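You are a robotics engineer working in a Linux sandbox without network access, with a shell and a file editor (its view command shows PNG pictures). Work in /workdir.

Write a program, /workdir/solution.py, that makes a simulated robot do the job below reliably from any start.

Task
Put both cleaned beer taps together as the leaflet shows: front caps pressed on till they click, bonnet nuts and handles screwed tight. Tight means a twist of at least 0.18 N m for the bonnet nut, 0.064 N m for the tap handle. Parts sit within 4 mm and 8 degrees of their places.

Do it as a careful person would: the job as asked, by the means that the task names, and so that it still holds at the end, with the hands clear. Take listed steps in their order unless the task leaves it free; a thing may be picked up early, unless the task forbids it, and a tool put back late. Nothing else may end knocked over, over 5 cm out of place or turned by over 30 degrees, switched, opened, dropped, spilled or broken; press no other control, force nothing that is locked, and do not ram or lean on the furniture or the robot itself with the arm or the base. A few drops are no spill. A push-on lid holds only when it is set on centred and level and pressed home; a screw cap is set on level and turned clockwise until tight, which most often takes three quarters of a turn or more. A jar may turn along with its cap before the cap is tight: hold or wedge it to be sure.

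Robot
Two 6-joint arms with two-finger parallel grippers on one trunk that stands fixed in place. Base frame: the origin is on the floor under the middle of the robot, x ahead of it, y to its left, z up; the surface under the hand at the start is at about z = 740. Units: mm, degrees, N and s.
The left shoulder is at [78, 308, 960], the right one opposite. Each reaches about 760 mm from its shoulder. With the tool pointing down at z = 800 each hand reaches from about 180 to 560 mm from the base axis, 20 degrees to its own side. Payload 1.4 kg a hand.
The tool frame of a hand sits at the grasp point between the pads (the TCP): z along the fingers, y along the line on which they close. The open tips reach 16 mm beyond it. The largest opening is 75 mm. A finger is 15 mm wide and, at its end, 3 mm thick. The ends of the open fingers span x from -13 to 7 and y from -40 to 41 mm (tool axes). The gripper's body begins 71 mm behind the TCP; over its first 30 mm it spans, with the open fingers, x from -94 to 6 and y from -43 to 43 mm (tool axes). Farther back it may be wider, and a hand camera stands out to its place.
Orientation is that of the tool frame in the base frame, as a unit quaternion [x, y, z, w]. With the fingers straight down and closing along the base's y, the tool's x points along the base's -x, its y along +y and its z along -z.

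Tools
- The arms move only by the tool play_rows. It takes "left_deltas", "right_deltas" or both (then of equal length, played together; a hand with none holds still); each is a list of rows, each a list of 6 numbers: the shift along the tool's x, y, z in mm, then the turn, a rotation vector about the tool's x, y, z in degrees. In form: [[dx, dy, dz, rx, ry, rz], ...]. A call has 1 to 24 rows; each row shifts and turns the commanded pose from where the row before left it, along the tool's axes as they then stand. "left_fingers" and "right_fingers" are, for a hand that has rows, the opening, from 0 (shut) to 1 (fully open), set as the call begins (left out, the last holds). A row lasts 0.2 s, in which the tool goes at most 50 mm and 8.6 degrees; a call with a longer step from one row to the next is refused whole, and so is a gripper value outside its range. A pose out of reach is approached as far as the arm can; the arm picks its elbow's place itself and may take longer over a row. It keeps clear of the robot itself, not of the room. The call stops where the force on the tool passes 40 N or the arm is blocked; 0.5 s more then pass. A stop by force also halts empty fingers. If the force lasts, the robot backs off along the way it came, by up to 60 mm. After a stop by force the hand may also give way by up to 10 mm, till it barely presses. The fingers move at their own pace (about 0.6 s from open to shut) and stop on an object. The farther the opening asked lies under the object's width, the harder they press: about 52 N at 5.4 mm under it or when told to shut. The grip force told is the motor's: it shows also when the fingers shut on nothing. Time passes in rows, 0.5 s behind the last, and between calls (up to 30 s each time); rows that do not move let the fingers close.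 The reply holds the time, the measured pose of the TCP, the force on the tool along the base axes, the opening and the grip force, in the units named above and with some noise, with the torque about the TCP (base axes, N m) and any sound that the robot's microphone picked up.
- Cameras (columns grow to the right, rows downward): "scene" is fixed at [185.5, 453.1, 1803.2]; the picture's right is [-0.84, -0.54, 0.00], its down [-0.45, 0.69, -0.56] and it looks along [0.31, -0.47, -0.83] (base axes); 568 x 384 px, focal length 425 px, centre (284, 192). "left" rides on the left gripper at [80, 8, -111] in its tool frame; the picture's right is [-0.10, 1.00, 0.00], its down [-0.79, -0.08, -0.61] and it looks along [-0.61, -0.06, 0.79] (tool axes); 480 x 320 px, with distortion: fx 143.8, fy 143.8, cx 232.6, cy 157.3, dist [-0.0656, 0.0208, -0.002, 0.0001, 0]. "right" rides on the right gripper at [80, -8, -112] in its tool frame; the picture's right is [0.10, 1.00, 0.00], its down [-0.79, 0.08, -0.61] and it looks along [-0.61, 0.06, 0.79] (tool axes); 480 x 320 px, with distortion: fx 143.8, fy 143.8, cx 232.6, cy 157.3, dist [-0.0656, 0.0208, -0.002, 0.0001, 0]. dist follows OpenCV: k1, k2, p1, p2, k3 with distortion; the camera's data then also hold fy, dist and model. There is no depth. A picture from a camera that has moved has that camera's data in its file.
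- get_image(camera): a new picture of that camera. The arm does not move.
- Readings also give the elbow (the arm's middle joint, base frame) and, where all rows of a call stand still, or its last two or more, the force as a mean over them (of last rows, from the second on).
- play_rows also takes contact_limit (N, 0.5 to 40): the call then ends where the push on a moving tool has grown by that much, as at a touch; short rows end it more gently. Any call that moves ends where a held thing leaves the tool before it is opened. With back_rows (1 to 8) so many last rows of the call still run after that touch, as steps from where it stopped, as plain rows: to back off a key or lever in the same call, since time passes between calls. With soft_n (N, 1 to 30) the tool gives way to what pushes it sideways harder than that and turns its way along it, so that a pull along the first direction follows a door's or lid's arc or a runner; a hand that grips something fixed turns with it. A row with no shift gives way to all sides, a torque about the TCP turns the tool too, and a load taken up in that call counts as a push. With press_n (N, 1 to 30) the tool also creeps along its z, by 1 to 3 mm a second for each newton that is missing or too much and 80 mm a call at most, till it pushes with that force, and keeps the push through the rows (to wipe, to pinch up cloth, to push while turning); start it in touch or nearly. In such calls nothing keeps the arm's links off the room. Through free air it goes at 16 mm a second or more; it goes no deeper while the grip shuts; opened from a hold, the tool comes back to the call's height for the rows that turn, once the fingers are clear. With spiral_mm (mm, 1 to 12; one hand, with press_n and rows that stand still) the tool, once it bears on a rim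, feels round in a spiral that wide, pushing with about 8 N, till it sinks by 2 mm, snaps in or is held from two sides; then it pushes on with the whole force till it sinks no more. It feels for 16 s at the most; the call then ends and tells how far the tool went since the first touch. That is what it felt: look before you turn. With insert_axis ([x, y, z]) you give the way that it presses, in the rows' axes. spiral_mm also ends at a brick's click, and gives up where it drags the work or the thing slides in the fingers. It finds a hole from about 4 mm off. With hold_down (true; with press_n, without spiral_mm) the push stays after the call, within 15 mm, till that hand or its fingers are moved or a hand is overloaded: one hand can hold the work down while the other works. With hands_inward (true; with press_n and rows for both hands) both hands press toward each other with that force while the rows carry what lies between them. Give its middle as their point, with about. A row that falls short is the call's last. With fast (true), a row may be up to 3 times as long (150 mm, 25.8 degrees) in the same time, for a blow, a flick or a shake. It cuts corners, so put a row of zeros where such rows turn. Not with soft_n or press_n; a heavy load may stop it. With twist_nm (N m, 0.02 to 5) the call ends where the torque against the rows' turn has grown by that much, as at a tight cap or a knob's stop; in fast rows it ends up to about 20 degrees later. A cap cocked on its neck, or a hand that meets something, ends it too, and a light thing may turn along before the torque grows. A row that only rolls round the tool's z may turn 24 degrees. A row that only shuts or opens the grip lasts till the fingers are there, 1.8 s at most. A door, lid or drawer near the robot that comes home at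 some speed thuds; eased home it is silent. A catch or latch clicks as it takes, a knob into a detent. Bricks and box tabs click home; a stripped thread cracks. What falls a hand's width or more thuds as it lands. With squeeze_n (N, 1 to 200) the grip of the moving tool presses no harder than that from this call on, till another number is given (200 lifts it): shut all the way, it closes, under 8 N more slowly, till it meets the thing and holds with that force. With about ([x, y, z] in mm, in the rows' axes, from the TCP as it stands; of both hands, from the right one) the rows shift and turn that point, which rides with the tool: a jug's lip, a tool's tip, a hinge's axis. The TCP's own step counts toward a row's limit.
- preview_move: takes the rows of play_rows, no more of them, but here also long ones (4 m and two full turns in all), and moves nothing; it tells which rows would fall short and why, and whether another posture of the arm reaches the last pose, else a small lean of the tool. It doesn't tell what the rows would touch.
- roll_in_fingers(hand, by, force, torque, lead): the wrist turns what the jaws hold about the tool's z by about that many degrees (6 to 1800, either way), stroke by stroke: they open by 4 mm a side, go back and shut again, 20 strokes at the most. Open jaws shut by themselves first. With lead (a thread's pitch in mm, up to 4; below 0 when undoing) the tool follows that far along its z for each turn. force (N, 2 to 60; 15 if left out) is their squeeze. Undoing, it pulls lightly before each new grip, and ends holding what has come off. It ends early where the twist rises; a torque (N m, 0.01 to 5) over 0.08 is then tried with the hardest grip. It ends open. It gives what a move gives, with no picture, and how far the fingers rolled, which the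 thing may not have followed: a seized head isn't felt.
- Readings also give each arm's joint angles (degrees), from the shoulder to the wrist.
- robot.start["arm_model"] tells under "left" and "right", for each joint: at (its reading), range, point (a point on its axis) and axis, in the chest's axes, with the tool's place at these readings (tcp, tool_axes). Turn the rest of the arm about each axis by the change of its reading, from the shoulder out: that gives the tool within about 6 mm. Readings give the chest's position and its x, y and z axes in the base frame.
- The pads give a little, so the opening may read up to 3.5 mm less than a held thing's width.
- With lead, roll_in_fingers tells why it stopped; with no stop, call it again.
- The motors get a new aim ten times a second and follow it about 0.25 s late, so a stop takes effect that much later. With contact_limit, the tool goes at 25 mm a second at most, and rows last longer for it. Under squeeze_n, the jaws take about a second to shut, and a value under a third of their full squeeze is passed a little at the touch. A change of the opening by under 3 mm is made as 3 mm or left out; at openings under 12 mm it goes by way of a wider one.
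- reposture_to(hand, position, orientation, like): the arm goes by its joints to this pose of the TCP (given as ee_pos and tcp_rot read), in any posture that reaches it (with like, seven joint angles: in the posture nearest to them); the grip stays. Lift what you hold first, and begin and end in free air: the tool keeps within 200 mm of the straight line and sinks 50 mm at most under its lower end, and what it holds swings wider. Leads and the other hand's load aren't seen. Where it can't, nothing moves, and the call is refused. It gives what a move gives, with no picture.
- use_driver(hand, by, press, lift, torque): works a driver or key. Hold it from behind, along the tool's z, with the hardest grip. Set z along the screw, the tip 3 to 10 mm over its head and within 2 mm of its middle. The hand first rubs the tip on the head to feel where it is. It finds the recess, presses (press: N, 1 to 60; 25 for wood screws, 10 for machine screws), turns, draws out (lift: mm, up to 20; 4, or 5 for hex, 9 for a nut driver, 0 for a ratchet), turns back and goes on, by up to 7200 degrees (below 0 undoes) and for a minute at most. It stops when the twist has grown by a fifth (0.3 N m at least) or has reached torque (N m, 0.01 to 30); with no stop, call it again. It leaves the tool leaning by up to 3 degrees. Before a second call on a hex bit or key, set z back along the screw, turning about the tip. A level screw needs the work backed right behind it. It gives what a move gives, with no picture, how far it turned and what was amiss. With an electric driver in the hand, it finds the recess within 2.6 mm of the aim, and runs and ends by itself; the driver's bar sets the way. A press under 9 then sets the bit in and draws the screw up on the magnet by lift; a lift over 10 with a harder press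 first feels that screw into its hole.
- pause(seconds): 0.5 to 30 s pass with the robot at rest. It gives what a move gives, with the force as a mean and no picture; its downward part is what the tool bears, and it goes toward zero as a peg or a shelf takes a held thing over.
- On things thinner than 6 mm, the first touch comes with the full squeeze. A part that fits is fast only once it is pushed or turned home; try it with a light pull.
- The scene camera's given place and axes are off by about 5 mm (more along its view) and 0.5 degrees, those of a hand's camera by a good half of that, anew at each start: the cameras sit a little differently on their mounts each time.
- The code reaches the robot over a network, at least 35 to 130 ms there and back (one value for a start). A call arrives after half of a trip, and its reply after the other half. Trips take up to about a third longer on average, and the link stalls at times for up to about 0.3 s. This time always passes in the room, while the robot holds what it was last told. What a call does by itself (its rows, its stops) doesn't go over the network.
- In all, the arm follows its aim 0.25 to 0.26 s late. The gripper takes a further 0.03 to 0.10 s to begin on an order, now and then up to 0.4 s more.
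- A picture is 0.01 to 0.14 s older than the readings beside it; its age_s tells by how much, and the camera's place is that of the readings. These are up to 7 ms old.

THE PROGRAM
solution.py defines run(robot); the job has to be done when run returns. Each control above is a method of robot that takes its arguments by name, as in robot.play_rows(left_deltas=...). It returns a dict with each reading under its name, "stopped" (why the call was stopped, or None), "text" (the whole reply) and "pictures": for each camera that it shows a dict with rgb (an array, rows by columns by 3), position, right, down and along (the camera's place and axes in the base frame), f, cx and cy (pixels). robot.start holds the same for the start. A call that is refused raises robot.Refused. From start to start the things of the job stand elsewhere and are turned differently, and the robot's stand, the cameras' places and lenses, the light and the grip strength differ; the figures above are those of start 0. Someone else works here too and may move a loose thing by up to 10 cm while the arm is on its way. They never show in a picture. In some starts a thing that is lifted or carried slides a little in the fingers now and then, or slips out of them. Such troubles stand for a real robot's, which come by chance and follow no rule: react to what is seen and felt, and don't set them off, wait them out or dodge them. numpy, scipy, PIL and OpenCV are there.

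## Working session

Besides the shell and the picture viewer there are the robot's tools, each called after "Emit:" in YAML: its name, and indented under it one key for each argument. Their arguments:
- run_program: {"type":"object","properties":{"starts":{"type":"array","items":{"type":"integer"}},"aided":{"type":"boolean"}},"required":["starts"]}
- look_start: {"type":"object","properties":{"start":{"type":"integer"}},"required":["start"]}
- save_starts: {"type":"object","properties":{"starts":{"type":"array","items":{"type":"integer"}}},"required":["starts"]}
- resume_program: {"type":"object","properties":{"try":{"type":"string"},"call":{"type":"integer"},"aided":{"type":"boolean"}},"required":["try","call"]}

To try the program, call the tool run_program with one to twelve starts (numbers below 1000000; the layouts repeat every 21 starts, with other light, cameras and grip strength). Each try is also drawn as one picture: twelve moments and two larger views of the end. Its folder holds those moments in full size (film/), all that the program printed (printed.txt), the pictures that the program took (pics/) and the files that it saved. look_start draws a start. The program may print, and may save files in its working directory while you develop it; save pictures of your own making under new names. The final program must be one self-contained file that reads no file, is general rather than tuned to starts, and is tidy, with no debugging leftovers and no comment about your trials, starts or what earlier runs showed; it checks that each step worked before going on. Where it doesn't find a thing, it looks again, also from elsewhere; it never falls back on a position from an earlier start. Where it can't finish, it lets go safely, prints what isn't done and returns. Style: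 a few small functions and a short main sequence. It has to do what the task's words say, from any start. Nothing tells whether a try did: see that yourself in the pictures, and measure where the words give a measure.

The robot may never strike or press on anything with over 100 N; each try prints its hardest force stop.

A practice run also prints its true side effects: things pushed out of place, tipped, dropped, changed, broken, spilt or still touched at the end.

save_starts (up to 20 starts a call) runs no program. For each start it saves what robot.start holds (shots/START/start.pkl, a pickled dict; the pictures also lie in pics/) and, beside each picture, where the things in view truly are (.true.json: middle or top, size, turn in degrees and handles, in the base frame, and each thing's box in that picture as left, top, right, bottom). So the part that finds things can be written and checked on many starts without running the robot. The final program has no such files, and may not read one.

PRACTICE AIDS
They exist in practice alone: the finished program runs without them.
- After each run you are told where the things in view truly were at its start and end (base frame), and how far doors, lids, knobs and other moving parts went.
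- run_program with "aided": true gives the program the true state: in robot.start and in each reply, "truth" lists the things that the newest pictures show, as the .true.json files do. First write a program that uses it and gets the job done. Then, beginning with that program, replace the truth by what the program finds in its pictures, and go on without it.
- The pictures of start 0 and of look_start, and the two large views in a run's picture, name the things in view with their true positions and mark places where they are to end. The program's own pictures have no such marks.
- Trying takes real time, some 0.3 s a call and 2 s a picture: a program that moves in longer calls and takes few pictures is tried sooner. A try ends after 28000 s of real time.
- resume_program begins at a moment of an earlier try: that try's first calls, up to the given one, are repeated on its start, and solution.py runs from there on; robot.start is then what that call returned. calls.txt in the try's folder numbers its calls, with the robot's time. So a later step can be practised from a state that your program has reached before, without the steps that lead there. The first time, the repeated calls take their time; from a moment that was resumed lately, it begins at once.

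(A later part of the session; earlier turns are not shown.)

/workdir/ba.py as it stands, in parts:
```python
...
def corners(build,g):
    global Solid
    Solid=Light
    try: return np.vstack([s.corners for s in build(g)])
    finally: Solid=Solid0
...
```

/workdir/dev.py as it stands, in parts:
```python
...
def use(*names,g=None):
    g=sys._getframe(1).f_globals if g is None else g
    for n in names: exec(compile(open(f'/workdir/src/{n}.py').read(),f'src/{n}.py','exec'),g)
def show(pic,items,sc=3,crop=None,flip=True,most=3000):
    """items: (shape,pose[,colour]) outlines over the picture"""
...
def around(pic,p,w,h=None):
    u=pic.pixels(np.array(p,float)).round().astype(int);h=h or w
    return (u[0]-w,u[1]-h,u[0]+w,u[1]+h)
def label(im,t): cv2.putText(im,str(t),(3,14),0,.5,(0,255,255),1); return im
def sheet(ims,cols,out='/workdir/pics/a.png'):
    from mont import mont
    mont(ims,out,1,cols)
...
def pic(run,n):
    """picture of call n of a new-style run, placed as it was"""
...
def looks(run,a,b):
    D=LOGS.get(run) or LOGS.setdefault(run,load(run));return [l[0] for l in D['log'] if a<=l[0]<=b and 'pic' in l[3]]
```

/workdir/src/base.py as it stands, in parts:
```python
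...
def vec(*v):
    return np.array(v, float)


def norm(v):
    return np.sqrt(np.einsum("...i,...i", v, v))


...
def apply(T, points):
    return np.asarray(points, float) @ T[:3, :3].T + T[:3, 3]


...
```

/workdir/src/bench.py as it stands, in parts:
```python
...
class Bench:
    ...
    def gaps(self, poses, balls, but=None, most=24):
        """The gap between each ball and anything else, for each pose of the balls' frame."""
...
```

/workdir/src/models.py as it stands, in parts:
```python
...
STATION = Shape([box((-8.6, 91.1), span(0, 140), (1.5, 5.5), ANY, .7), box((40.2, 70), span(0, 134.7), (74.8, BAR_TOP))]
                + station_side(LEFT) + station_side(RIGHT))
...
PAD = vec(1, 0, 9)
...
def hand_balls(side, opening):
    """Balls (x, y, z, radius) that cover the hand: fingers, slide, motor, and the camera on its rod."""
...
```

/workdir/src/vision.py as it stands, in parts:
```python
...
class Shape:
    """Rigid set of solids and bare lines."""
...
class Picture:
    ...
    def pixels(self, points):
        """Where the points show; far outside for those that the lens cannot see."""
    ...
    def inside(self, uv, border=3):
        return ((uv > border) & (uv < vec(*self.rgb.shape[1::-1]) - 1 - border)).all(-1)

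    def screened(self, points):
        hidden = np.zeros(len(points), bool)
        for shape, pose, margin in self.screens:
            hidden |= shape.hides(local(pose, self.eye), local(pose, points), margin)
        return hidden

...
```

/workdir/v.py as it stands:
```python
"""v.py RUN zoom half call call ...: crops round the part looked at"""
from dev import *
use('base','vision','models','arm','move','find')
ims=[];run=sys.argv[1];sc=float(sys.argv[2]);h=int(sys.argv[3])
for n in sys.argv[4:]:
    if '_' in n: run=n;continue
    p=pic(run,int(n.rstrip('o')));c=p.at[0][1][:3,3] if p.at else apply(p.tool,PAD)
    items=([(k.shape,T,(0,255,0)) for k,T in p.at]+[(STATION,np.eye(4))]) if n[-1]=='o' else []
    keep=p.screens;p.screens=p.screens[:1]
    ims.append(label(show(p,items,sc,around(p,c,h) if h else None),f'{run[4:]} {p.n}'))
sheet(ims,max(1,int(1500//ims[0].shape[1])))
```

Emit:
run_program:
  starts: [192,213,234,255,276,297,214,235,256,277]
  aided: true

```text
start 192: the program ran to its end; ended at 136 s after 66 calls; force stops 0; side effects: none; picture: runs/035_start192/film.png
truly, at the start (base frame, mm): valve piston middle [372.0, 360.0, 767.0], turned -90.0 degrees; ball lever middle [445.0, 360.0, 788.0], turned -90.0 degrees; ball washer middle [539.0, 85.0, 752.0], turned 96.0 degrees; brass collar middle [621.0, 333.0, 746.0], turned -155.0 degrees; beer badge middle [517.0, 260.0, 787.0], turned -90.0 degrees; valve piston middle [375.0, -240.0, 767.0], turned -90.0 degrees; ball lever middle [445.0, -240.0, 788.0], turned -90.0 degrees; ball washer middle [416.0, -62.0, 746.0], turned -149.0 degrees; brass collar middle [332.0, -279.0, 756.0], turned -93.0 degrees; water badge middle [517.0, -340.0, 787.0], turned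 -90.0 degrees; front cap middle [420.0, 312.0, 763.0], turned -85.0 degrees; bonnet nut middle [410.0, 243.0, 761.0], turned -88.0 degrees; tap handle middle [499.0, 315.0, 761.0], turned -97.0 degrees; front cap middle [377.0, -326.0, 763.0], turned -60.0 degrees; bonnet nut middle [465.0, -292.0, 761.0], turned -127.0 degrees; tap handle middle [517.0, -240.0, 797.0], turned -90.0 degrees
truly, at the end (base frame, mm): valve piston middle [372.0, 360.0, 767.0], turned -90.0 degrees; ball lever middle [445.0, 360.0, 788.0], turned -90.0 degrees; ball washer middle [302.0, 5.0, 746.0], turned 74.0 degrees; brass collar middle [621.0, 333.0, 746.0], turned -155.0 degrees; beer badge middle [517.0, 260.0, 787.0], turned -90.0 degrees; valve piston middle [375.0, -240.0, 767.0], turned -90.0 degrees; ball lever middle [445.0, -240.0, 788.0], turned -90.0 degrees; ball washer middle [416.0, -62.0, 746.0], turned -149.0 degrees; brass collar middle [332.0, -279.0, 756.0], turned -93.0 degrees; water badge middle [517.0, -340.0, 787.0], turned -90.0 degrees; front cap middle [420.0, 312.0, 763.0], turned -85.0 degrees; bonnet nut middle [410.0, 243.0, 761.0], turned -88.0 degrees; tap handle middle [499.0, 315.0, 761.0], turned -97.0 degrees; front cap middle [377.0, -326.0, 763.0], turned -60.0 degrees; bonnet nut middle [465.0, -292.0, 761.0], turned -127.0 degrees; tap handle middle [517.0, -240.0, 797.0], turned -90.0 degrees
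real 267 cpu 42

start 213: the program ran to its end; ended at 128 s after 66 calls; force stops 0; side effects: none; picture: runs/035_start213/film.png
truly, at the start (base frame, mm): valve piston middle [372.0, 360.0, 767.0], turned -90.0 degrees; ball lever middle [445.0, 360.0, 788.0], turned -90.0 degrees; brass collar middle [621.0, 333.0, 746.0], turned -155.0 degrees; beer badge middle [517.0, 260.0, 787.0], turned -90.0 degrees; valve piston middle [375.0, -240.0, 767.0], turned -90.0 degrees; ball lever middle [445.0, -240.0, 788.0], turned -90.0 degrees; ball washer middle [416.0, -62.0, 746.0], turned -149.0 degrees; brass collar middle [332.0, -279.0, 756.0], turned -93.0 degrees; water badge middle [517.0, -340.0, 787.0], turned -90.0 degrees; front cap middle [420.0, 312.0, 763.0], turned -85.0 degrees; bonnet nut middle [410.0, 243.0, 761.0], turned -88.0 degrees; tap handle middle [499.0, 315.0, 761.0], turned -97.0 degrees; front cap middle [377.0, -326.0, 763.0], turned -60.0 degrees; bonnet nut middle [465.0, -292.0, 761.0], turned -127.0 degrees; tap handle middle [517.0, -240.0, 797.0], turned -90.0 degrees
truly, at the end (base frame, mm): valve piston middle [372.0, 360.0, 767.0], turned -90.0 degrees; ball lever middle [445.0, 360.0, 788.0], turned -90.0 degrees; ball washer middle [304.0, 4.0, 746.0], turned 69.0 degrees; brass collar middle [621.0, 333.0, 746.0], turned -155.0 degrees; beer badge middle [517.0, 260.0, 787.0], turned -90.0 degrees; valve piston middle [375.0, -240.0, 767.0], turned -90.0 degrees; ball lever middle [445.0, -240.0, 788.0], turned -90.0 degrees; ball washer middle [416.0, -62.0, 746.0], turned -149.0 degrees; brass collar middle [332.0, -279.0, 756.0], turned -93.0 degrees; water badge middle [517.0, -340.0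, 787.0], turned -90.0 degrees; front cap middle [420.0, 312.0, 763.0], turned -85.0 degrees; bonnet nut middle [410.0, 243.0, 761.0], turned -88.0 degrees; tap handle middle [499.0, 315.0, 761.0], turned -97.0 degrees; front cap middle [377.0, -326.0, 763.0], turned -60.0 degrees; bonnet nut middle [465.0, -292.0, 761.0], turned -127.0 degrees; tap handle middle [517.0, -240.0, 797.0], turned -90.0 degrees
real 185 cpu 29

start 234: the program ran to its end; ended at 139 s after 67 calls; force stops 0; side effects: none; picture: runs/035_start234/film.png
truly, at the start (base frame, mm): valve piston middle [372.0, 360.0, 767.0], turned -90.0 degrees; ball lever middle [445.0, 360.0, 788.0], turned -90.0 degrees; ball washer middle [539.0, 85.0, 752.0], turned 96.0 degrees; brass collar middle [621.0, 333.0, 746.0], turned -155.0 degrees; beer badge middle [517.0, 260.0, 787.0], turned -90.0 degrees; valve piston middle [375.0, -240.0, 767.0], turned -90.0 degrees; ball lever middle [445.0, -240.0, 788.0], turned -90.0 degrees; ball washer middle [416.0, -62.0, 746.0], turned -149.0 degrees; brass collar middle [332.0, -279.0, 756.0], turned -93.0 degrees; water badge middle [517.0, -340.0, 787.0], turned -90.0 degrees; front cap middle [420.0, 312.0, 763.0], turned -85.0 degrees; bonnet nut middle [410.0, 243.0, 761.0], turned -88.0 degrees; tap handle middle [499.0, 315.0, 761.0], turned -97.0 degrees; front cap middle [377.0, -326.0, 763.0], turned -60.0 degrees; bonnet nut middle [465.0, -292.0, 761.0], turned -127.0 degrees; tap handle middle [517.0, -240.0, 797.0], turned -90.0 degrees
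truly, at the end (base frame, mm): valve piston middle [372.0, 360.0, 767.0], turned -90.0 degrees; ball lever middle [445.0, 360.0, 788.0], turned -90.0 degrees; ball washer middle [304.0, 7.0, 746.0], turned 70.0 degrees; brass collar middle [621.0, 333.0, 746.0], turned -155.0 degrees; beer badge middle [517.0, 260.0, 787.0], turned -90.0 degrees; valve piston middle [375.0, -240.0, 767.0], turned -90.0 degrees; ball lever middle [445.0, -240.0, 788.0], turned -90.0 degrees; ball washer middle [416.0, -62.0, 746.0], turned -149.0 degrees; brass collar middle [332.0, -279.0, 756.0], turned -93.0 degrees; water badge middle [517.0, -340.0, 787.0], turned -90.0 degrees; front cap middle [420.0, 312.0, 763.0], turned -85.0 degrees; bonnet nut middle [410.0, 243.0, 761.0], turned -88.0 degrees; tap handle middle [499.0, 315.0, 761.0], turned -97.0 degrees; front cap middle [377.0, -326.0, 763.0], turned -60.0 degrees; bonnet nut middle [465.0, -292.0, 761.0], turned -127.0 degrees; tap handle middle [517.0, -240.0, 797.0], turned -90.0 degrees
real 285 cpu 45

start 255: the program ran to its end; ended at 133 s after 68 calls; force stops 0; side effects: none; picture: runs/035_start255/film.png
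truly, at the start (base frame, mm): valve piston middle [372.0, 360.0, 767.0], turned -90.0 degrees; ball lever middle [445.0, 360.0, 788.0], turned -90.0 degrees; brass collar middle [621.0, 333.0, 746.0], turned -155.0 degrees; beer badge middle [517.0, 260.0, 787.0], turned -90.0 degrees; valve piston middle [375.0, -240.0, 767.0], turned -90.0 degrees; ball lever middle [445.0, -240.0, 788.0], turned -90.0 degrees; ball washer middle [416.0, -62.0, 746.0], turned -149.0 degrees; brass collar middle [332.0, -279.0, 756.0], turned -93.0 degrees; water badge middle [517.0, -340.0, 787.0], turned -90.0 degrees; front cap middle [420.0, 312.0, 763.0], turned -85.0 degrees; bonnet nut middle [410.0, 243.0, 761.0], turned -88.0 degrees; tap handle middle [499.0, 315.0, 761.0], turned -97.0 degrees; front cap middle [377.0, -326.0, 763.0], turned -60.0 degrees; bonnet nut middle [465.0, -292.0, 761.0], turned -127.0 degrees; tap handle middle [517.0, -240.0, 797.0], turned -90.0 degrees
truly, at the end (base frame, mm): valve piston middle [372.0, 360.0, 767.0], turned -90.0 degrees; ball lever middle [445.0, 360.0, 788.0], turned -90.0 degrees; brass collar middle [621.0, 333.0, 746.0], turned -155.0 degrees; beer badge middle [517.0, 260.0, 787.0], turned -90.0 degrees; valve piston middle [375.0, -240.0, 767.0], turned -90.0 degrees; ball lever middle [445.0, -240.0, 788.0], turned -90.0 degrees; ball washer middle [416.0, -62.0, 746.0], turned -149.0 degrees; brass collar middle [332.0, -279.0, 756.0], turned -93.0 degrees; water badge middle [517.0, -340.0, 787.0], turned -90.0 degrees; front cap middle [420.0, 312.0, 763.0], turned -85.0 degrees; bonnet nut middle [410.0, 243.0, 761.0], turned -88.0 degrees; tap handle middle [499.0, 315.0, 761.0], turned -97.0 degrees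; front cap middle [377.0, -326.0, 763.0], turned -60.0 degrees; bonnet nut middle [465.0, -292.0, 761.0], turned -127.0 degrees; tap handle middle [517.0, -240.0, 797.0], turned -90.0 degrees
real 233 cpu 30

start 276: the program ran to its end; ended at 135 s after 66 calls; force stops 0; side effects: none; picture: runs/035_start276/film.png
truly, at the start (base frame, mm): valve piston middle [372.0, 360.0, 767.0], turned -90.0 degrees; ball lever middle [445.0, 360.0, 788.0], turned -90.0 degrees; ball washer middle [539.0, 85.0, 752.0], turned 96.0 degrees; brass collar middle [621.0, 333.0, 746.0], turned -155.0 degrees; beer badge middle [517.0, 260.0, 787.0], turned -90.0 degrees; valve piston middle [375.0, -240.0, 767.0], turned -90.0 degrees; ball lever middle [445.0, -240.0, 788.0], turned -90.0 degrees; ball washer middle [416.0, -62.0, 746.0], turned -149.0 degrees; brass collar middle [332.0, -279.0, 756.0], turned -93.0 degrees; water badge middle [517.0, -340.0, 787.0], turned -90.0 degrees; front cap middle [420.0, 312.0, 763.0], turned -85.0 degrees; bonnet nut middle [410.0, 243.0, 761.0], turned -88.0 degrees; tap handle middle [499.0, 315.0, 761.0], turned -97.0 degrees; front cap middle [377.0, -326.0, 763.0], turned -60.0 degrees; bonnet nut middle [465.0, -292.0, 761.0], turned -127.0 degrees; tap handle middle [517.0, -240.0, 797.0], turned -90.0 degrees
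truly, at the end (base frame, mm): valve piston middle [372.0, 360.0, 767.0], turned -90.0 degrees; ball lever middle [445.0, 360.0, 788.0], turned -90.0 degrees; ball washer middle [301.0, 1.0, 746.0], turned 67.0 degrees; brass collar middle [621.0, 333.0, 746.0], turned -155.0 degrees; beer badge middle [517.0, 260.0, 787.0], turned -90.0 degrees; valve piston middle [375.0, -240.0, 767.0], turned -90.0 degrees; ball lever middle [445.0, -240.0, 788.0], turned -90.0 degrees; ball washer middle [416.0, -62.0, 746.0], turned -149.0 degrees; brass collar middle [332.0, -279.0, 756.0], turned -93.0 degrees; water badge middle [517.0, -340.0, 787.0], turned -90.0 degrees; front cap middle [420.0, 312.0, 763.0], turned -85.0 degrees; bonnet nut middle [410.0, 243.0, 761.0], turned -88.0 degrees; tap handle middle [499.0, 315.0, 761.0], turned -97.0 degrees; front cap middle [377.0, -326.0, 763.0], turned -60.0 degrees; bonnet nut middle [465.0, -292.0, 761.0], turned -127.0 degrees; tap handle middle [517.0, -240.0, 797.0], turned -90.0 degrees
real 276 cpu 44

start 297: the program ran to its end; ended at 283 s after 166 calls; force stops 0; side effects: none; picture: runs/035_start297/film.png
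truly, at the start (base frame, mm): valve piston middle [372.0, 360.0, 767.0], turned -90.0 degrees; ball lever middle [445.0, 360.0, 788.0], turned -90.0 degrees; ball washer middle [539.0, 85.0, 752.0], turned 96.0 degrees; brass collar middle [621.0, 333.0, 746.0], turned -155.0 degrees; beer badge middle [517.0, 260.0, 787.0], turned -90.0 degrees; valve piston middle [375.0, -240.0, 767.0], turned -90.0 degrees; ball lever middle [445.0, -240.0, 788.0], turned -90.0 degrees; ball washer middle [416.0, -62.0, 746.0], turned -149.0 degrees; brass collar middle [332.0, -279.0, 756.0], turned -93.0 degrees; water badge middle [517.0, -340.0, 787.0], turned -90.0 degrees; front cap middle [420.0, 312.0, 763.0], turned -85.0 degrees; bonnet nut middle [410.0, 243.0, 761.0], turned -88.0 degrees; tap handle middle [499.0, 315.0, 761.0], turned -97.0 degrees; front cap middle [377.0, -326.0, 763.0], turned -60.0 degrees; bonnet nut middle [465.0, -292.0, 761.0], turned -127.0 degrees; tap handle middle [517.0, -240.0, 797.0], turned -90.0 degrees
truly, at the end (base frame, mm): valve piston middle [372.0, 360.0, 767.0], turned -90.0 degrees; ball lever middle [445.0, 360.0, 788.0], turned -90.0 degrees; ball washer middle [554.0, 78.0, 752.0], turned 101.0 degrees; brass collar middle [621.0, 333.0, 746.0], turned -155.0 degrees; beer badge middle [517.0, 260.0, 787.0], turned -90.0 degrees; valve piston middle [375.0, -240.0, 767.0], turned -90.0 degrees; ball lever middle [445.0, -240.0, 788.0], turned -90.0 degrees; ball washer middle [416.0, -62.0, 746.0], turned -149.0 degrees; brass collar middle [332.0, -279.0, 756.0], turned -93.0 degrees; water badge middle [517.0, -340.0, 787.0], turned -90.0 degrees; front cap middle [420.0, 312.0, 763.0], turned -85.0 degrees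; bonnet nut middle [410.0, 243.0, 761.0], turned -88.0 degrees; tap handle middle [499.0, 315.0, 761.0], turned -97.0 degrees; front cap middle [377.0, -326.0, 763.0], turned -60.0 degrees; bonnet nut middle [465.0, -292.0, 761.0], turned -127.0 degrees; tap handle middle [517.0, -240.0, 797.0], turned -90.0 degrees
Trouble: the fingers missed the part
Trouble: the fingers missed the part
Trouble: the ball washer is not where it was
Trouble: the fingers missed the part
Trouble: the fingers missed the part
Trouble: the fingers missed the part
Trouble: the fingers missed the part
real 419 cpu 77

start 214: the program ran to its end; ended at 138 s after 50 calls; force stops 0; side effects: none; picture: runs/035_start214/film.png
truly, at the start (base frame, mm): valve piston middle [375.0, 410.0, 767.0], turned -90.0 degrees; ball lever middle [445.0, 410.0, 788.0], turned -90.0 degrees; ball washer middle [345.0, 352.0, 756.0], turned -72.0 degrees; brass collar middle [644.0, 78.0, 746.0], turned -4.0 degrees; beer badge middle [517.0, 310.0, 787.0], turned -90.0 degrees; valve piston middle [375.0, -190.0, 767.0], turned -90.0 degrees; ball lever middle [445.0, -190.0, 788.0], turned -90.0 degrees; water badge middle [517.0, -290.0, 787.0], turned -90.0 degrees; front cap middle [382.0, 350.0, 768.0], turned -90.0 degrees; bonnet nut middle [381.0, 301.0, 761.0], turned -101.0 degrees; tap handle middle [436.0, 333.0, 761.0], turned -91.0 degrees; front cap middle [353.0, -282.0, 760.0], turned 11.0 degrees; bonnet nut middle [476.0, -318.0, 761.0], turned -66.0 degrees; tap handle middle [498.0, -227.0, 761.0], turned 87.0 degrees
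truly, at the end (base frame, mm): valve piston middle [375.0, 410.0, 767.0], turned -90.0 degrees; ball lever middle [445.0, 410.0, 788.0], turned -90.0 degrees; ball washer middle [345.0, 352.0, 756.0], turned -72.0 degrees; brass collar middle [644.0, 78.0, 746.0], turned -4.0 degrees; beer badge middle [517.0, 310.0, 787.0], turned -90.0 degrees; valve piston middle [375.0, -190.0, 767.0], turned -90.0 degrees; ball lever middle [445.0, -190.0, 788.0], turned -90.0 degrees; ball washer middle [571.0, -121.0, 746.0], turned 29.0 degrees; water badge middle [517.0, -290.0, 787.0], turned -90.0 degrees; front cap middle [382.0, 350.0, 768.0], turned -90.0 degrees; bonnet nut middle [381.0, 301.0, 761.0], turned -101.0 degrees; tap handle middle [436.0, 333.0, 761.0], turned -91.0 degrees; front cap middle [353.0, -282.0, 760.0], turned 11.0 degrees; bonnet nut middle [476.0, -318.0, 761.0], turned -66.0 degrees; tap handle middle [498.0, -227.0, 761.0], turned 87.0 degrees
Trouble: no way to take the ball washer
Trouble: no way to take the ball washer
Trouble: no way to take the ball washer
Trouble: no way to take the ball washer
Trouble: no way to take the ball washer
Trouble: no way to take the ball washer
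Trouble: no way to take the ball washer
real 298 cpu 70

start 235: the program ran to its end; ended at 150 s after 72 calls; force stops 0; side effects: none; picture: runs/035_start235/film.png
truly, at the start (base frame, mm): valve piston middle [375.0, 410.0, 767.0], turned -90.0 degrees; ball lever middle [445.0, 410.0, 788.0], turned -90.0 degrees; ball washer middle [345.0, 352.0, 756.0], turned -72.0 degrees; brass collar middle [644.0, 78.0, 746.0], turned -4.0 degrees; beer badge middle [517.0, 310.0, 787.0], turned -90.0 degrees; valve piston middle [375.0, -190.0, 767.0], turned -90.0 degrees; ball lever middle [445.0, -190.0, 788.0], turned -90.0 degrees; ball washer middle [571.0, -121.0, 746.0], turned 29.0 degrees; brass collar middle [613.0, -229.0, 746.0], turned 78.0 degrees; water badge middle [517.0, -290.0, 787.0], turned -90.0 degrees; front cap middle [382.0, 350.0, 768.0], turned -90.0 degrees; bonnet nut middle [381.0, 301.0, 761.0], turned -101.0 degrees; tap handle middle [436.0, 333.0, 761.0], turned -91.0 degrees; front cap middle [353.0, -282.0, 760.0], turned 11.0 degrees; bonnet nut middle [476.0, -318.0, 761.0], turned -66.0 degrees; tap handle middle [498.0, -227.0, 761.0], turned 87.0 degrees
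truly, at the end (base frame, mm): valve piston middle [375.0, 410.0, 767.0], turned -90.0 degrees; ball lever middle [445.0, 410.0, 788.0], turned -90.0 degrees; ball washer middle [345.0, 352.0, 756.0], turned -72.0 degrees; brass collar middle [345.0, 48.0, 746.0], turned 16.0 degrees; beer badge middle [517.0, 310.0, 787.0], turned -90.0 degrees; valve piston middle [375.0, -190.0, 767.0], turned -90.0 degrees; ball lever middle [445.0, -190.0, 788.0], turned -90.0 degrees; ball washer middle [571.0, -121.0, 746.0], turned 29.0 degrees; brass collar middle [613.0, -229.0, 746.0], turned 78.0 degrees; water badge middle [517.0, -290.0, 787.0], turned -90.0 degrees; front cap middle [382.0, 350.0, 768.0], turned -90.0 degrees; bonnet nut middle [381.0, 301.0, 761.0], turned -101.0 degrees; tap handle middle [436.0, 333.0, 761.0], turned -91.0 degrees; front cap middle [353.0, -282.0, 760.0], turned 11.0 degrees; bonnet nut middle [476.0, -318.0, 761.0], turned -66.0 degrees; tap handle middle [498.0, -227.0, 761.0], turned 87.0 degrees
real 268 cpu 43

start 256: the program ran to its end; ended at 139 s after 50 calls; force stops 0; side effects: none; picture: runs/035_start256/film.png
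truly, at the start (base frame, mm): valve piston middle [375.0, 410.0, 767.0], turned -90.0 degrees; ball lever middle [445.0, 410.0, 788.0], turned -90.0 degrees; ball washer middle [345.0, 352.0, 756.0], turned -72.0 degrees; brass collar middle [644.0, 78.0, 746.0], turned -4.0 degrees; beer badge middle [517.0, 310.0, 787.0], turned -90.0 degrees; valve piston middle [375.0, -190.0, 767.0], turned -90.0 degrees; ball lever middle [445.0, -190.0, 788.0], turned -90.0 degrees; water badge middle [517.0, -290.0, 787.0], turned -90.0 degrees; front cap middle [382.0, 350.0, 768.0], turned -90.0 degrees; bonnet nut middle [381.0, 301.0, 761.0], turned -101.0 degrees; tap handle middle [436.0, 333.0, 761.0], turned -91.0 degrees; front cap middle [353.0, -281.0, 760.0], turned 11.0 degrees; bonnet nut middle [476.0, -318.0, 761.0], turned -66.0 degrees; tap handle middle [499.0, -227.0, 761.0], turned 87.0 degrees
truly, at the end (base frame, mm): valve piston middle [375.0, 410.0, 767.0], turned -90.0 degrees; ball lever middle [445.0, 410.0, 788.0], turned -90.0 degrees; ball washer middle [345.0, 352.0, 756.0], turned -72.0 degrees; brass collar middle [644.0, 78.0, 746.0], turned -4.0 degrees; beer badge middle [517.0, 310.0, 787.0], turned -90.0 degrees; valve piston middle [375.0, -190.0, 767.0], turned -90.0 degrees; ball lever middle [445.0, -190.0, 788.0], turned -90.0 degrees; ball washer middle [571.0, -121.0, 746.0], turned 29.0 degrees; water badge middle [517.0, -290.0, 787.0], turned -90.0 degrees; front cap middle [382.0, 350.0, 768.0], turned -90.0 degrees; bonnet nut middle [381.0, 301.0, 761.0], turned -101.0 degrees; tap handle middle [436.0, 333.0, 761.0], turned -91.0 degrees; front cap middle [353.0, -281.0, 760.0], turned 11.0 degrees; bonnet nut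 middle [476.0, -318.0, 761.0], turned -66.0 degrees; tap handle middle [499.0, -227.0, 761.0], turned 87.0 degrees
Trouble: no way to take the front cap
Trouble: no way to take the front cap
Trouble: no way to take the front cap
Trouble: no way to take the front cap
Trouble: no way to take the front cap
Trouble: no way to take the front cap
Trouble: no way to take the front cap
real 303 cpu 74

start 277: the program ran to its end; ended at 167 s after 79 calls; force stops 0; side effects: none; picture: runs/035_start277/film.png
truly, at the start (base frame, mm): valve piston middle [375.0, 410.0, 767.0], turned -90.0 degrees; ball lever middle [445.0, 410.0, 788.0], turned -90.0 degrees; ball washer middle [345.0, 352.0, 756.0], turned -72.0 degrees; brass collar middle [644.0, 78.0, 746.0], turned -4.0 degrees; beer badge middle [517.0, 310.0, 787.0], turned -90.0 degrees; valve piston middle [375.0, -190.0, 767.0], turned -90.0 degrees; ball lever middle [445.0, -190.0, 788.0], turned -90.0 degrees; ball washer middle [571.0, -121.0, 746.0], turned 29.0 degrees; brass collar middle [613.0, -229.0, 746.0], turned 78.0 degrees; water badge middle [517.0, -290.0, 787.0], turned -90.0 degrees; front cap middle [382.0, 350.0, 768.0], turned -90.0 degrees; bonnet nut middle [381.0, 301.0, 761.0], turned -101.0 degrees; tap handle middle [436.0, 333.0, 761.0], turned -91.0 degrees; front cap middle [353.0, -282.0, 760.0], turned 11.0 degrees; bonnet nut middle [476.0, -318.0, 761.0], turned -66.0 degrees; tap handle middle [498.0, -227.0, 761.0], turned 87.0 degrees
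truly, at the end (base frame, mm): valve piston middle [375.0, 410.0, 767.0], turned -90.0 degrees; ball lever middle [445.0, 410.0, 788.0], turned -90.0 degrees; ball washer middle [345.0, 352.0, 756.0], turned -72.0 degrees; brass collar middle [348.0, 47.0, 746.0], turned 5.0 degrees; beer badge middle [517.0, 310.0, 787.0], turned -90.0 degrees; valve piston middle [375.0, -190.0, 767.0], turned -90.0 degrees; ball lever middle [445.0, -190.0, 788.0], turned -90.0 degrees; ball washer middle [571.0, -121.0, 746.0], turned 29.0 degrees; brass collar middle [613.0, -229.0, 746.0], turned 78.0 degrees; water badge middle [517.0, -290.0, 787.0], turned -90.0 degrees; front cap middle [382.0, 350.0, 768.0], turned -90.0 degrees; bonnet nut middle [381.0, 301.0, 761.0], turned -101.0 degrees; tap handle middle [436.0, 333.0, 761.0], turned -91.0 degrees; front cap middle [353.0, -282.0, 760.0], turned 11.0 degrees; bonnet nut middle [476.0, -318.0, 761.0], turned -66.0 degrees; tap handle middle [498.0, -227.0, 761.0], turned 87.0 degrees
Trouble: no clear way
real 317 cpu 51
```

```bash
cd /workdir; for s in 192 213 255 297 214 235 256 277; do echo "== $s"; grep -v survey runs/035_start$s/dev.txt | cut -c1-190 | head -16; done; for s in 214 256; do grep survey runs/035_start$s/dev.txt | cut -c1-600; done
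```

```text
== 192
34 54s cramped ball washer[34 85 12]
34 54s   inspect ball washer sure [34.4 85.2 11.9] [-0.00 -0.00 1.00] 0.57 T[34 85 12]y96t0
52 109s   grasp 14.1 [34.4 86.3 23.2]
54 111s   picked [34.4 85.2 11.9] T[22 87 37]y106t19 Gerr [-0.2 0.0 4.0 0.0 0.8 -0.0]
56 118s    OFF [-0.3 -1.6 -0.5] tilt 18 0.65
58 121s    OFF [-1.6 -1.2 -0.1] tilt 20 0.66
63 127s   put down y-32p39r-21F [-205 0 6] [0.0 0.0 1.0]
66 136s END
== 213
34 54s cramped ball washer[34 85 12]
34 54s   inspect ball washer sure [34.4 85.1 11.9] [0.01 -0.00 1.00] 0.57 T[-89 -62 6]y-149t0
52 100s   grasp 14.1 [35.1 84.9 25.1]
54 102s   picked [34.3 83.7 11.6] T[-89 -62 6]y-149t0 Gerr [-1.8 0.0 5.4 -0.0 0.7 0.0]
56 109s    OFF [-0.2 -1.6 -0.2] tilt 19 0.58
58 112s    OFF [-1.4 -1.1 -0.7] tilt 18 0.68
63 118s   put down y-36p40r-22F [-205 0 6] [0.0 0.0 1.0]
66 128s END
== 255
34 56s cramped ball washer[35 86 12]
34 56s   inspect ball washer sure [34.7 85.7 12.0] [-0.00 0.01 1.00] 0.52 T[-89 -62 6]y-149t0
54 105s   grasp 14.4 [34.6 85.2 23.4]
56 107s   picked [35.3 85.6 12.1] T[-89 -62 6]y-149t0 Gerr [-1.2 0.0 4.4 0.0 0.5 0.0]
58 114s    OFF [-0.6 -1.0 0.7] tilt 10 0.59
60 117s    OFF [-1.1 -1.5 1.1] tilt 11 0.61
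65 124s   put down y-37p40r-21F [-205 0 6] [0.0 0.0 1.0]
68 133s END
== 297
34 54s cramped ball washer[34 85 12]
34 54s   inspect ball washer sure [34.2 84.8 11.9] [-0.00 0.01 1.00] 0.49 T[34 85 12]y96t0
52 109s TROUBLE the fingers missed the part 0.00 [0.0 0.0 0.0]
56 114s cramped ball washer[33 86 12]
56 114s   inspect ball washer sure [33.3 85.6 12.0] [0.00 0.01 1.00] 0.49 T[42 84 12]y83t0
72 138s TROUBLE the fingers missed the part 0.00 [0.0 0.0 0.0]
76 143s cramped ball washer[33 86 12]
76 143s   inspect ball washer sure [33.1 85.7 11.9] [0.00 0.01 1.00] 0.49 T[49 78 12]y101t0
79 151s TROUBLE the ball washer is not where it was 0.09 [-0.0 0.1 0.0]
83 155s cramped ball washer[33 86 12]
83 155s   inspect ball washer sure [33.1 85.7 11.9] [0.00 0.01 1.00] 0.49 T[49 78 12]y101t0
99 178s TROUBLE the fingers missed the part 0.00 [0.0 0.0 0.0]
103 184s cramped ball washer[33 85 12]
103 184s   inspect ball washer sure [33.4 85.4 11.9] [0.00 0.01 1.00] 0.49 T[49 78 12]y101t0
119 208s TROUBLE the fingers missed the part 0.00 [0.0 0.0 0.0]
123 213s cramped ball washer[34 84 12]
== 214
34 58s cramped ball washer[137 28 6]
34 58s   inspect ball washer sure [137.1 28.0 5.5] [-0.96 0.29 -0.02] 0.57 Tbrass collar[139 28 6]y-4t0
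34 58s TROUBLE no way to take the ball washer 0.17 [-0.8 0.3 -0.7]
36 90s cramped ball washer[137 28 6]
36 90s   inspect ball washer sure [137.1 28.0 5.5] [-0.96 0.29 -0.02] 0.57 Tbrass collar[139 28 6]y-4t0
36 90s TROUBLE no way to take the ball washer 0.17 [-0.8 0.3 -0.7]
38 97s cramped ball washer[137 28 6]
38 97s   inspect ball washer sure [137.1 28.0 5.5] [-0.96 0.29 -0.02] 0.57 Tbrass collar[139 28 6]y-4t0
38 97s TROUBLE no way to take the ball washer 0.17 [-0.8 0.3 -0.7]
40 104s cramped ball washer[137 28 6]
40 104s   inspect ball washer sure [137.1 28.0 5.5] [-0.96 0.29 -0.02] 0.57 Tbrass collar[139 28 6]y-4t0
40 104s TROUBLE no way to take the ball washer 0.17 [-0.8 0.3 -0.7]
42 111s cramped ball washer[137 28 6]
42 111s   inspect ball washer sure [137.1 28.0 5.5] [-0.96 0.29 -0.02] 0.57 Tbrass collar[139 28 6]y-4t0
42 111s TROUBLE no way to take the ball washer 0.17 [-0.8 0.3 -0.7]
44 118s cramped ball washer[137 28 6]
== 235
34 56s cramped brass collar[139 28 7]
34 56s   inspect brass collar sure [138.6 27.9 7.0] [-0.00 0.00 1.00] 0.50 T[139 28 6]y-4t0
58 120s   grasp 18.8 [141.4 27.3 14.5]
60 125s   picked [139.7 28.3 7.7] T[140 117 107]y-5t7 Gerr [2.1 0.0 0.3 -0.0 -0.6 0.0]
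63 134s    OFF [1.3 -0.0 0.2] tilt 5 0.60
69 142s   put down y-46p50r-7 [-160 0 6] [0.0 0.0 1.0]
72 150s END
== 256
34 55s   inspect front cap sure [248.2 -160.7 9.8] [0.25 -0.96 -0.13] 0.32 Tbonnet nut[-29 -368 21]y-66t0
34 55s cramped front cap[248 -161 10]
34 55s   inspect front cap sure [248.2 -160.7 9.8] [0.25 -0.96 -0.13] 0.32 Tbonnet nut[-29 -368 21]y-66t0
34 55s TROUBLE no way to take the front cap 0.25 [0.3 -0.4 0.3]
36 86s cramped front cap[248 -161 10]
36 86s   inspect front cap sure [248.2 -160.7 9.8] [0.25 -0.96 -0.13] 0.32 Tbonnet nut[-29 -368 21]y-66t0
36 86s TROUBLE no way to take the front cap 0.25 [0.3 -0.4 0.3]
38 95s cramped front cap[248 -161 10]
38 95s   inspect front cap sure [248.2 -160.7 9.8] [0.25 -0.96 -0.13] 0.32 Tbonnet nut[-29 -368 21]y-66t0
38 95s TROUBLE no way to take the front cap 0.25 [0.3 -0.4 0.3]
40 102s cramped front cap[248 -161 10]
40 102s   inspect front cap sure [248.2 -160.7 9.8] [0.25 -0.96 -0.13] 0.32 Tbonnet nut[-29 -368 21]y-66t0
40 102s TROUBLE no way to take the front cap 0.25 [0.3 -0.4 0.3]
42 110s cramped front cap[248 -161 10]
42 110s   inspect front cap sure [248.2 -160.7 9.8] [0.25 -0.96 -0.13] 0.32 Tbonnet nut[-29 -368 21]y-66t0
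42 110s TROUBLE no way to take the front cap 0.25 [0.3 -0.4 0.3]
== 277
34 53s cramped brass collar[140 28 6]
34 53s   inspect brass collar sure [139.7 27.9 6.2] [0.00 0.00 1.00] 0.52 T[139 28 6]y-4t0
60 120s   grasp 18.5 [139.7 28.3 13.4]
63 126s   picked [139.6 27.7 6.8] T[110 119 65]y-13t13 Gerr [-0.1 0.0 0.5 0.0 -1.4 -0.0]
63 126s TROUBLE no clear way 0.36 [3.6 -22.0 6.1]
70 149s    OFF [0.7 -2.3 0.6] tilt 6 0.55
72 151s    OFF [0.9 -1.7 0.9] tilt 6 0.49
76 157s   put down y-46p49r-6 [-160 0 6] [0.0 0.0 1.0]
79 167s END
34 58s survey badge[12 260 48]0.68 piston[-130 -240 29]0.59 piston[-130 360 28]0.62 badge[12 -340 48]0.61 lever[-60 -240 47]0.60 lever[-61 360 48]0.56 handle[-7 -278 23]0.67 handle[-70 282 23]0.67 nut[-124 251 22]0.61 nut[-30 -368 22]0.65 cap[-123 300 28]0.59 cap[-153 -331 20]0.66 washer[66 -171 6]0.69 collar[108 -279 6]0.67 washer[-160 302 17]0.64 washer[137 28 6]0.57
34 55s survey badge[12 260 48]0.63 piston[-130 360 30]0.60 piston[-130 -239 27]0.56 badge[12 -340 48]0.60 lever[-59 -240 47]0.50 lever[-61 359 49]0.45 handle[-5 -278 22]0.61 nut[-123 251 23]0.52 nut[-29 -368 22]0.55 washer[66 -171 6]0.66 collar[108 -279 6]0.66 handle[-69 283 23]0.48 washer[-160 301 17]0.61 cap[-152 -331 19]0.49 collar[-118 304 28]0.43 cap[248 -161 10]0.32
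```

```bash
cd /workdir && cat t81.py; export OMP_NUM_THREADS=1 OPENBLAS_NUM_THREADS=1; python3 t81.py 035_start192 35 54 2>&1 | cut -c1-170;  python3 t81.py 035_start297 40 53 2>&1 | cut -c1-170; cat t79.py
```

```text
"""t81.py RUN a b : calls"""
from dev import *
D=load(sys.argv[1]);O=D['O']
for l in D['log']:
    if int(sys.argv[2])<=l[0]<=int(sys.argv[3]):
        r=l[3];n='left' if ('left_deltas' in l[2] or l[2].get('hand')=='left' or l[2].get('camera')=='left') else 'right'
        if l[1]=='get_image':
            print(l[0],'pic',*[f"{t['name'].split()[-1]}{(np.array(t['centre'])-O).round()}y{t['yaw']:.0f}t{t.get('tilt',0):.0f}" for t in r.get('truth',[]) if len(sys.argv)>4 and sys.argv[4] in t['name']]);continue
        print(l[0],l[1][:4],n[0],len(l[2].get(n+'_deltas',[])),(np.array(r[n+'_ee_pos'])-O).round(1),np.array(r[n+'_ft_force']).round(),r[n+'_gripper_width'],[x for x in r['text'].splitlines() if 'heard' in x] or '')
35 play r 1 [-135.   -96.9  151.9] [0. 1. 0.] 21.5 
36 play r 24 [-75.   84.7  95.3] [-2. -6.  1.] 21.5 
37 play r 8 [-7.6 84.6 72.2] [-3. -4. -1.] 21.5 
38 pic
39 play r 7 [14.5 85.6 47.7] [-4. -4.  0.] 21.5 
40 pic
41 repo r 0 [14.2 86.  47.9] [-0. -1.  0.] 21.5 
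42 play r 6 [27.2 83.2 29. ] [-1. -1. -0.] 21.5 
43 pic
44 play r 3 [27.8 83.1 28. ] [1. 1. 0.] 21.5 
45 play r 3 [27.9 83.1 27.9] [-1. -1.  0.] 21.5 
46 play r 3 [28.  83.1 27.8] [-2. -2.  1.] 21.5 
47 play r 3 [28.1 82.9 27.8] [-1. -1.  0.] 21.5 
48 play r 3 [28.1 83.  27.8] [-1. -2.  1.] 21.5 
49 play r 3 [28.1 82.9 27.8] [-2. -1.  2.] 21.5 
50 play r 3 [28.2 82.9 27.8] [-2. -2.  1.] 21.5 
51 play r 3 [28.2 82.8 27.8] [-1. -2.  0.] 21.5 
52 play r 1 [29.3 84.1 30.1] [-0. -0.  0.] 14.1 
53 pic
54 play r 7 [12.4 85.  53.3] [ 0.  1. -0.] 14.1 
40 pic
41 repo r 0 [12.5 84.4 44.4] [ 0. -0. -0.] 21.7 
42 play r 6 [25.5 83.9 29. ] [ 0.  0. -1.] 21.7 
43 pic
44 play r 3 [26.4 83.9 28. ] [-2.  1.  0.] 21.7 
45 play r 3 [26.6 83.9 28. ] [ 1. -1.  0.] 21.7 
46 play r 3 [26.8 83.9 28.1] [2. 2. 1.] 21.7 
47 play r 3 [27.  83.9 27.9] [2. 2. 0.] 21.7 
48 play r 3 [27.2 83.9 27.8] [0. 1. 1.] 21.7 
49 play r 3 [27.3 83.8 27.9] [ 1.  2. -0.] 21.7 
50 play r 3 [27.3 83.9 27.7] [-2. -1.  1.] 21.7 
51 play r 3 [27.3 83.8 27.8] [0. 1. 0.] 21.7 
52 play r 1 [27.3 83.2 31.4] [-0.  0.  0.] 0.0 
53 repo l 0 [-283.8  514.2  256.7] [-0.  1.  1.] 74.9 
from t29 import *
import zlib
def make(c, d, **k):
        o = c.__new__(c); o.__dict__.update(d, **k); return o
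BYNAME={k.name:k for k in STOCK}
def revive(run,i):
  st=load(run)['states'][i]
  b = make(Bench, dict(walls=np.float32(np.frombuffer(zlib.decompress(st['walls']), np.uint8)).reshape(GRID.shape[:2])))
  b.parts = [make(Part, d, kind=BYNAME[d['kind']]) for d in st['parts']]; b.arms = {}
  for s, d in st['arms'].items():
        chain_ = make(Chain, d['chain'])
        b.arms[s] = make(Arm, d, chain=chain_, model=make(Calibration, d['model'], chain=chain_), held=None)
  return b
if __name__=='__main__':
  b=revive('033_start129',0)
  p=min([q for q in b.parts if q.kind is WASHER],key=lambda q:norm(q.place-(35,86,12)))
  print(p.pose.round(2),p.misses)
  sp=free_spots(b,p,LEFT)
  for pose in (p.pose,frame(p.place),p.pose@spin(Z*2),p.pose@spin(Z*4)):
   for m in (0,1,2):
    p.misses=m;pl=best_plan(b,p,pose,sp)
    print(m,pl.cost,pl.arm and ang(pl.pose@pl.grip.tool),[len(grips(b,a,p,pose,HOLDS[WASHER][2])) for a in b.arms.values()])
```

```bash
cd /workdir && export OMP_NUM_THREADS=1 OPENBLAS_NUM_THREADS=1; cat > t85.py <<'E'
from dev import *
use('base','vision','models','arm','move','find','bench','plan','job')
def ang(T): return f"y{np.degrees(np.arctan2(T[1,2],T[0,2])):.0f}p{np.degrees(np.arccos(-T[2,2])):.0f}r{np.degrees(np.arcsin(T[2,1])):.0f}{'F' if T[2,0]>0 else ''}"
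for run,ns in (('035_start192',(43,53)),('035_start297',(43,)),('035_start213',(43,53)),('035_start255',(45,55))):
  for n in ns:
    p=pic(run,n);T=p.tool
    B=hand_balls(-1,round(p.width));P=apply(T,B[:,:3])
    G=np.array([Shape([s]).gaps(P,60)-B[:,3] for s in STATION.solids])
    o=np.dstack(np.unravel_index(np.argsort(G.ravel()),G.shape))[0][:5]
    print(run,p.n,ang(T),apply(T,PAD).round(1),p.width,[(int(i),B[j,:3].round().tolist(),G[i,j].round(1)) for i,j in o])
print([(i,s.corners.mean(0).round()) for i,s in enumerate(STATION.solids[:18])])
E
python3 t85.py; python3 v.py 035_start192 3 110 40 43 53
```

```text
035_start192 43 y-3p40r-21F [32.4 85.3 22. ] 21.5 [(8, [6.0, -12.0, 15.0], np.float64(3.0)), (16, [2.0, 16.0, -22.0], np.float64(3.6)), (11, [-4.0, 11.0, -80.0], np.float64(3.7)), (12, [-4.0, 33.0, -80.0], np.float64(3.9)), (8, [2.0, -12.0, 15.0], np.float64(4.1))]
035_start192 53 y-2p40r-21F [33.3 87.4 23.1] 14.1 [(12, [-4.0, 33.0, -80.0], np.float64(2.6)), (11, [-4.0, 11.0, -80.0], np.float64(3.9)), (13, [-4.0, 33.0, -80.0], np.float64(4.1)), (8, [6.0, -8.0, 15.0], np.float64(4.4)), (17, [-2.0, -18.0, -57.0], np.float64(5.2))]
035_start297 43 y-3p40r-20F [30.4 86.3 21.9] 21.7 [(8, [6.0, -12.0, 15.0], np.float64(4.1)), (16, [2.0, 16.0, -22.0], np.float64(4.3)), (0, [-2.0, 12.0, 15.0], np.float64(4.7)), (11, [-4.0, 11.0, -80.0], np.float64(4.9)), (12, [-4.0, 33.0, -80.0], np.float64(5.1))]
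035_start213 43 y-7p40r-21F [32.  84.5 24.1] 22.0 [(8, [6.0, -12.0, 15.0], np.float64(4.3)), (8, [2.0, -12.0, 15.0], np.float64(4.5)), (16, [2.0, 16.0, -22.0], np.float64(4.5)), (12, [-4.0, 33.0, -80.0], np.float64(5.0)), (13, [-4.0, 33.0, -80.0], np.float64(5.3))]
035_start213 53 y-6p39r-22F [34.1 85.9 25.2] 14.1 [(12, [-4.0, 33.0, -80.0], np.float64(2.7)), (17, [-2.0, -18.0, -57.0], np.float64(4.0)), (13, [-4.0, 33.0, -80.0], np.float64(4.2)), (8, [2.0, -8.0, 15.0], np.float64(5.3)), (8, [6.0, -8.0, 15.0], np.float64(5.4))]
035_start255 45 y-9p41r-21F [32.8 85.  22.4] 21.8 [(8, [6.0, -12.0, 15.0], np.float64(3.4)), (8, [2.0, -12.0, 15.0], np.float64(3.6)), (8, [-2.0, -12.0, 15.0], np.float64(4.5)), (8, [5.0, -12.0, 8.0], np.float64(5.1)), (0, [-2.0, 12.0, 15.0], np.float64(5.3))]
035_start255 55 y-8p40r-21F [33.9 86.2 23.6] 14.4 [(12, [-4.0, 33.0, -80.0], np.float64(5.2)), (8, [2.0, -8.0, 15.0], np.float64(5.3)), (8, [6.0, -8.0, 15.0], np.float64(5.3)), (17, [-2.0, -18.0, -57.0], np.float64(5.9)), (8, [-2.0, -8.0, 15.0], np.float64(6.1))]
[(0, array([41.,  0.,  4.])), (1, array([ 55.,   0., 101.])), (2, array([-60., 300.,   6.])), (3, array([-60., 360.,  20.])), (4, array([ 12., 260.,  19.])), (5, array([-125.,  360.,   15.])), (6, array([ 12., 360.,  16.])), (7, array([-123.,  300.,   13.])), (8, array([ 55., 100.,  40.])), (9, array([ 55., 112., 128.])), (10, array([ 38.,  58., 101.])), (11, array([  7.,  58., 100.])), (12, array([-24.,  58., 100.])), (13, array([-28.,  58., 100.])), (14, array([ -0.,  58., 114.])), (15, array([ -0.,  58., 126.])), (16, array([13., 58., 68.])), (17, array([26., 81., 94.]))]
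```

View /workdir/pics/a.png

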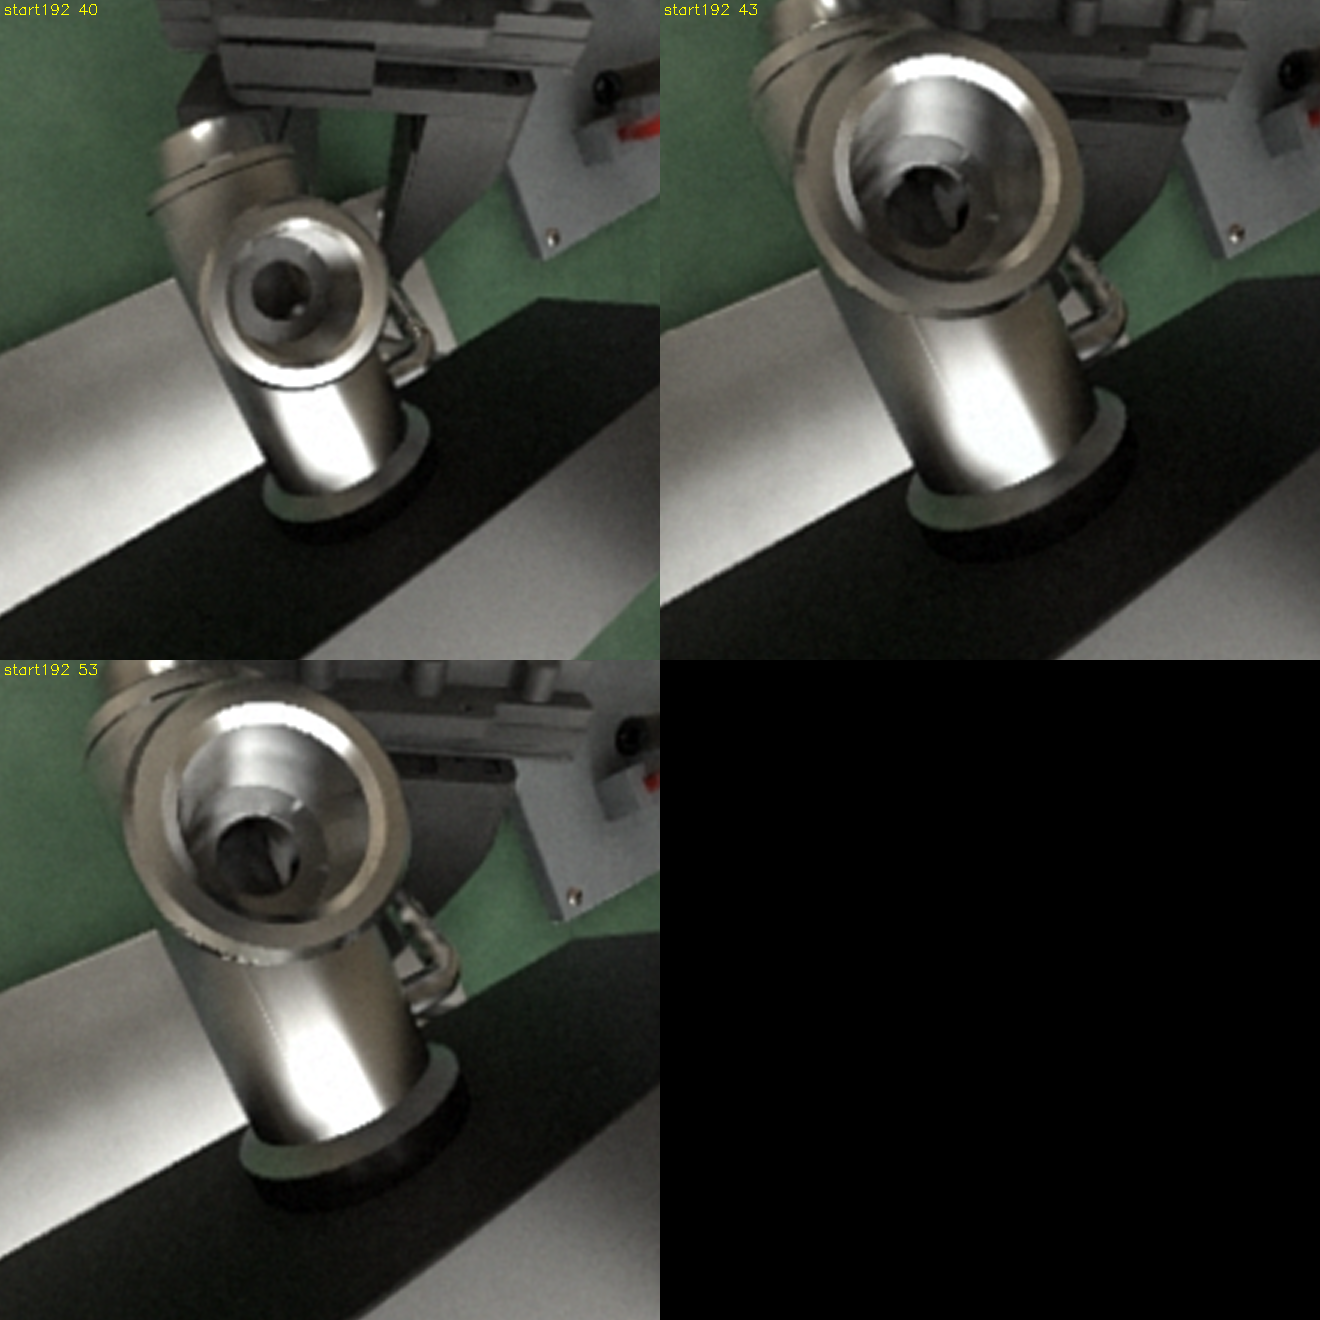

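```bash
cd /workdir && export OMP_NUM_THREADS=1 OPENBLAS_NUM_THREADS=1; cat t71.py; cat > t86.py <<'E'
from dev import *
use('base','vision','models','arm','move','find','bench','plan','job')
ims=[]
for run,pts in (('035_start214',[(139,28,6),(66,-171,6),(108,-279,6),(-160,302,16)]),('035_start256',[(139,28,6),(-123,300,28),(108,-279,6),(-160,302,16)])):
  P=[pic(run,n) for n in looks(run,0,34)]
  for pt in pts:
    pt=vec(*pt)
    Q=[p for p in P if p.inside(p.pixels(pt),8) and not p.screened(pt[None]+Z*5)[0]]
    Q=sorted(Q,key=lambda p:norm(p.eye-pt))[:4]
    row=[label(show(p,[],6,around(p,pt,16)),f'{p.n} {norm(p.eye-pt):.0f}') for p in Q]
    ims+=row+[np.zeros((192,192,3),np.uint8)]*(4-len(row))
sheet(ims,8)
E
python3 t86.py
```

```text
"""t71.py i n RUN..: first survey of each try, again"""
from dev import *
use('base','vision','models','arm','move','find')
KINDS = {'valve piston': PISTON, 'front cap': CAP, 'ball lever': LEVER, 'ball washer': WASHER, 'bonnet nut': NUT, 'brass collar': COLLAR, 'tap handle': HANDLE, 'beer badge': BEER, 'water badge': WATER}
for d in sorted(sum([glob.glob(f'runs/{a}_*') for a in sys.argv[3:]],[]))[int(sys.argv[1])::int(sys.argv[2])]:
    run=d[5:];D=load(run);end=int(next(l for l in open(d+'/dev.txt') if ' survey ' in l).split()[0]);P=[pic(run,n) for n in looks(run,0,end)];T={}
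    for p in P:
        p.screens=p.screens[:2]
        for t in p.truth or []:
            if t['name'] in KINDS: T[t['name'],tuple(np.round(t['centre'],-1))]=(KINDS[t['name']],t['centre']-D['O'])
    t=time.time();M,parts=find_parts(P,[]);out=[run,f'{time.time()-t:.0f}s',len(T),len(parts)];used=[]
    for k,c in T.values():
        n=min(parts,key=lambda p:norm(p.place-c));e=norm(n.place-c)
        if e>8: out.append(f'MISSED {k.name} {c.round()}');continue
        used.append(n)
        if n.kind is not k or e>4.5 or n.support<.42: out.append(f'{k.name}>{n.kind.name} d{e:.1f} s{n.support:.2f}')
    print(*out,*[f'F {p.kind.name}{p.place.round()}{p.support:.2f}' for p in parts if p not in used],flush=True)
```

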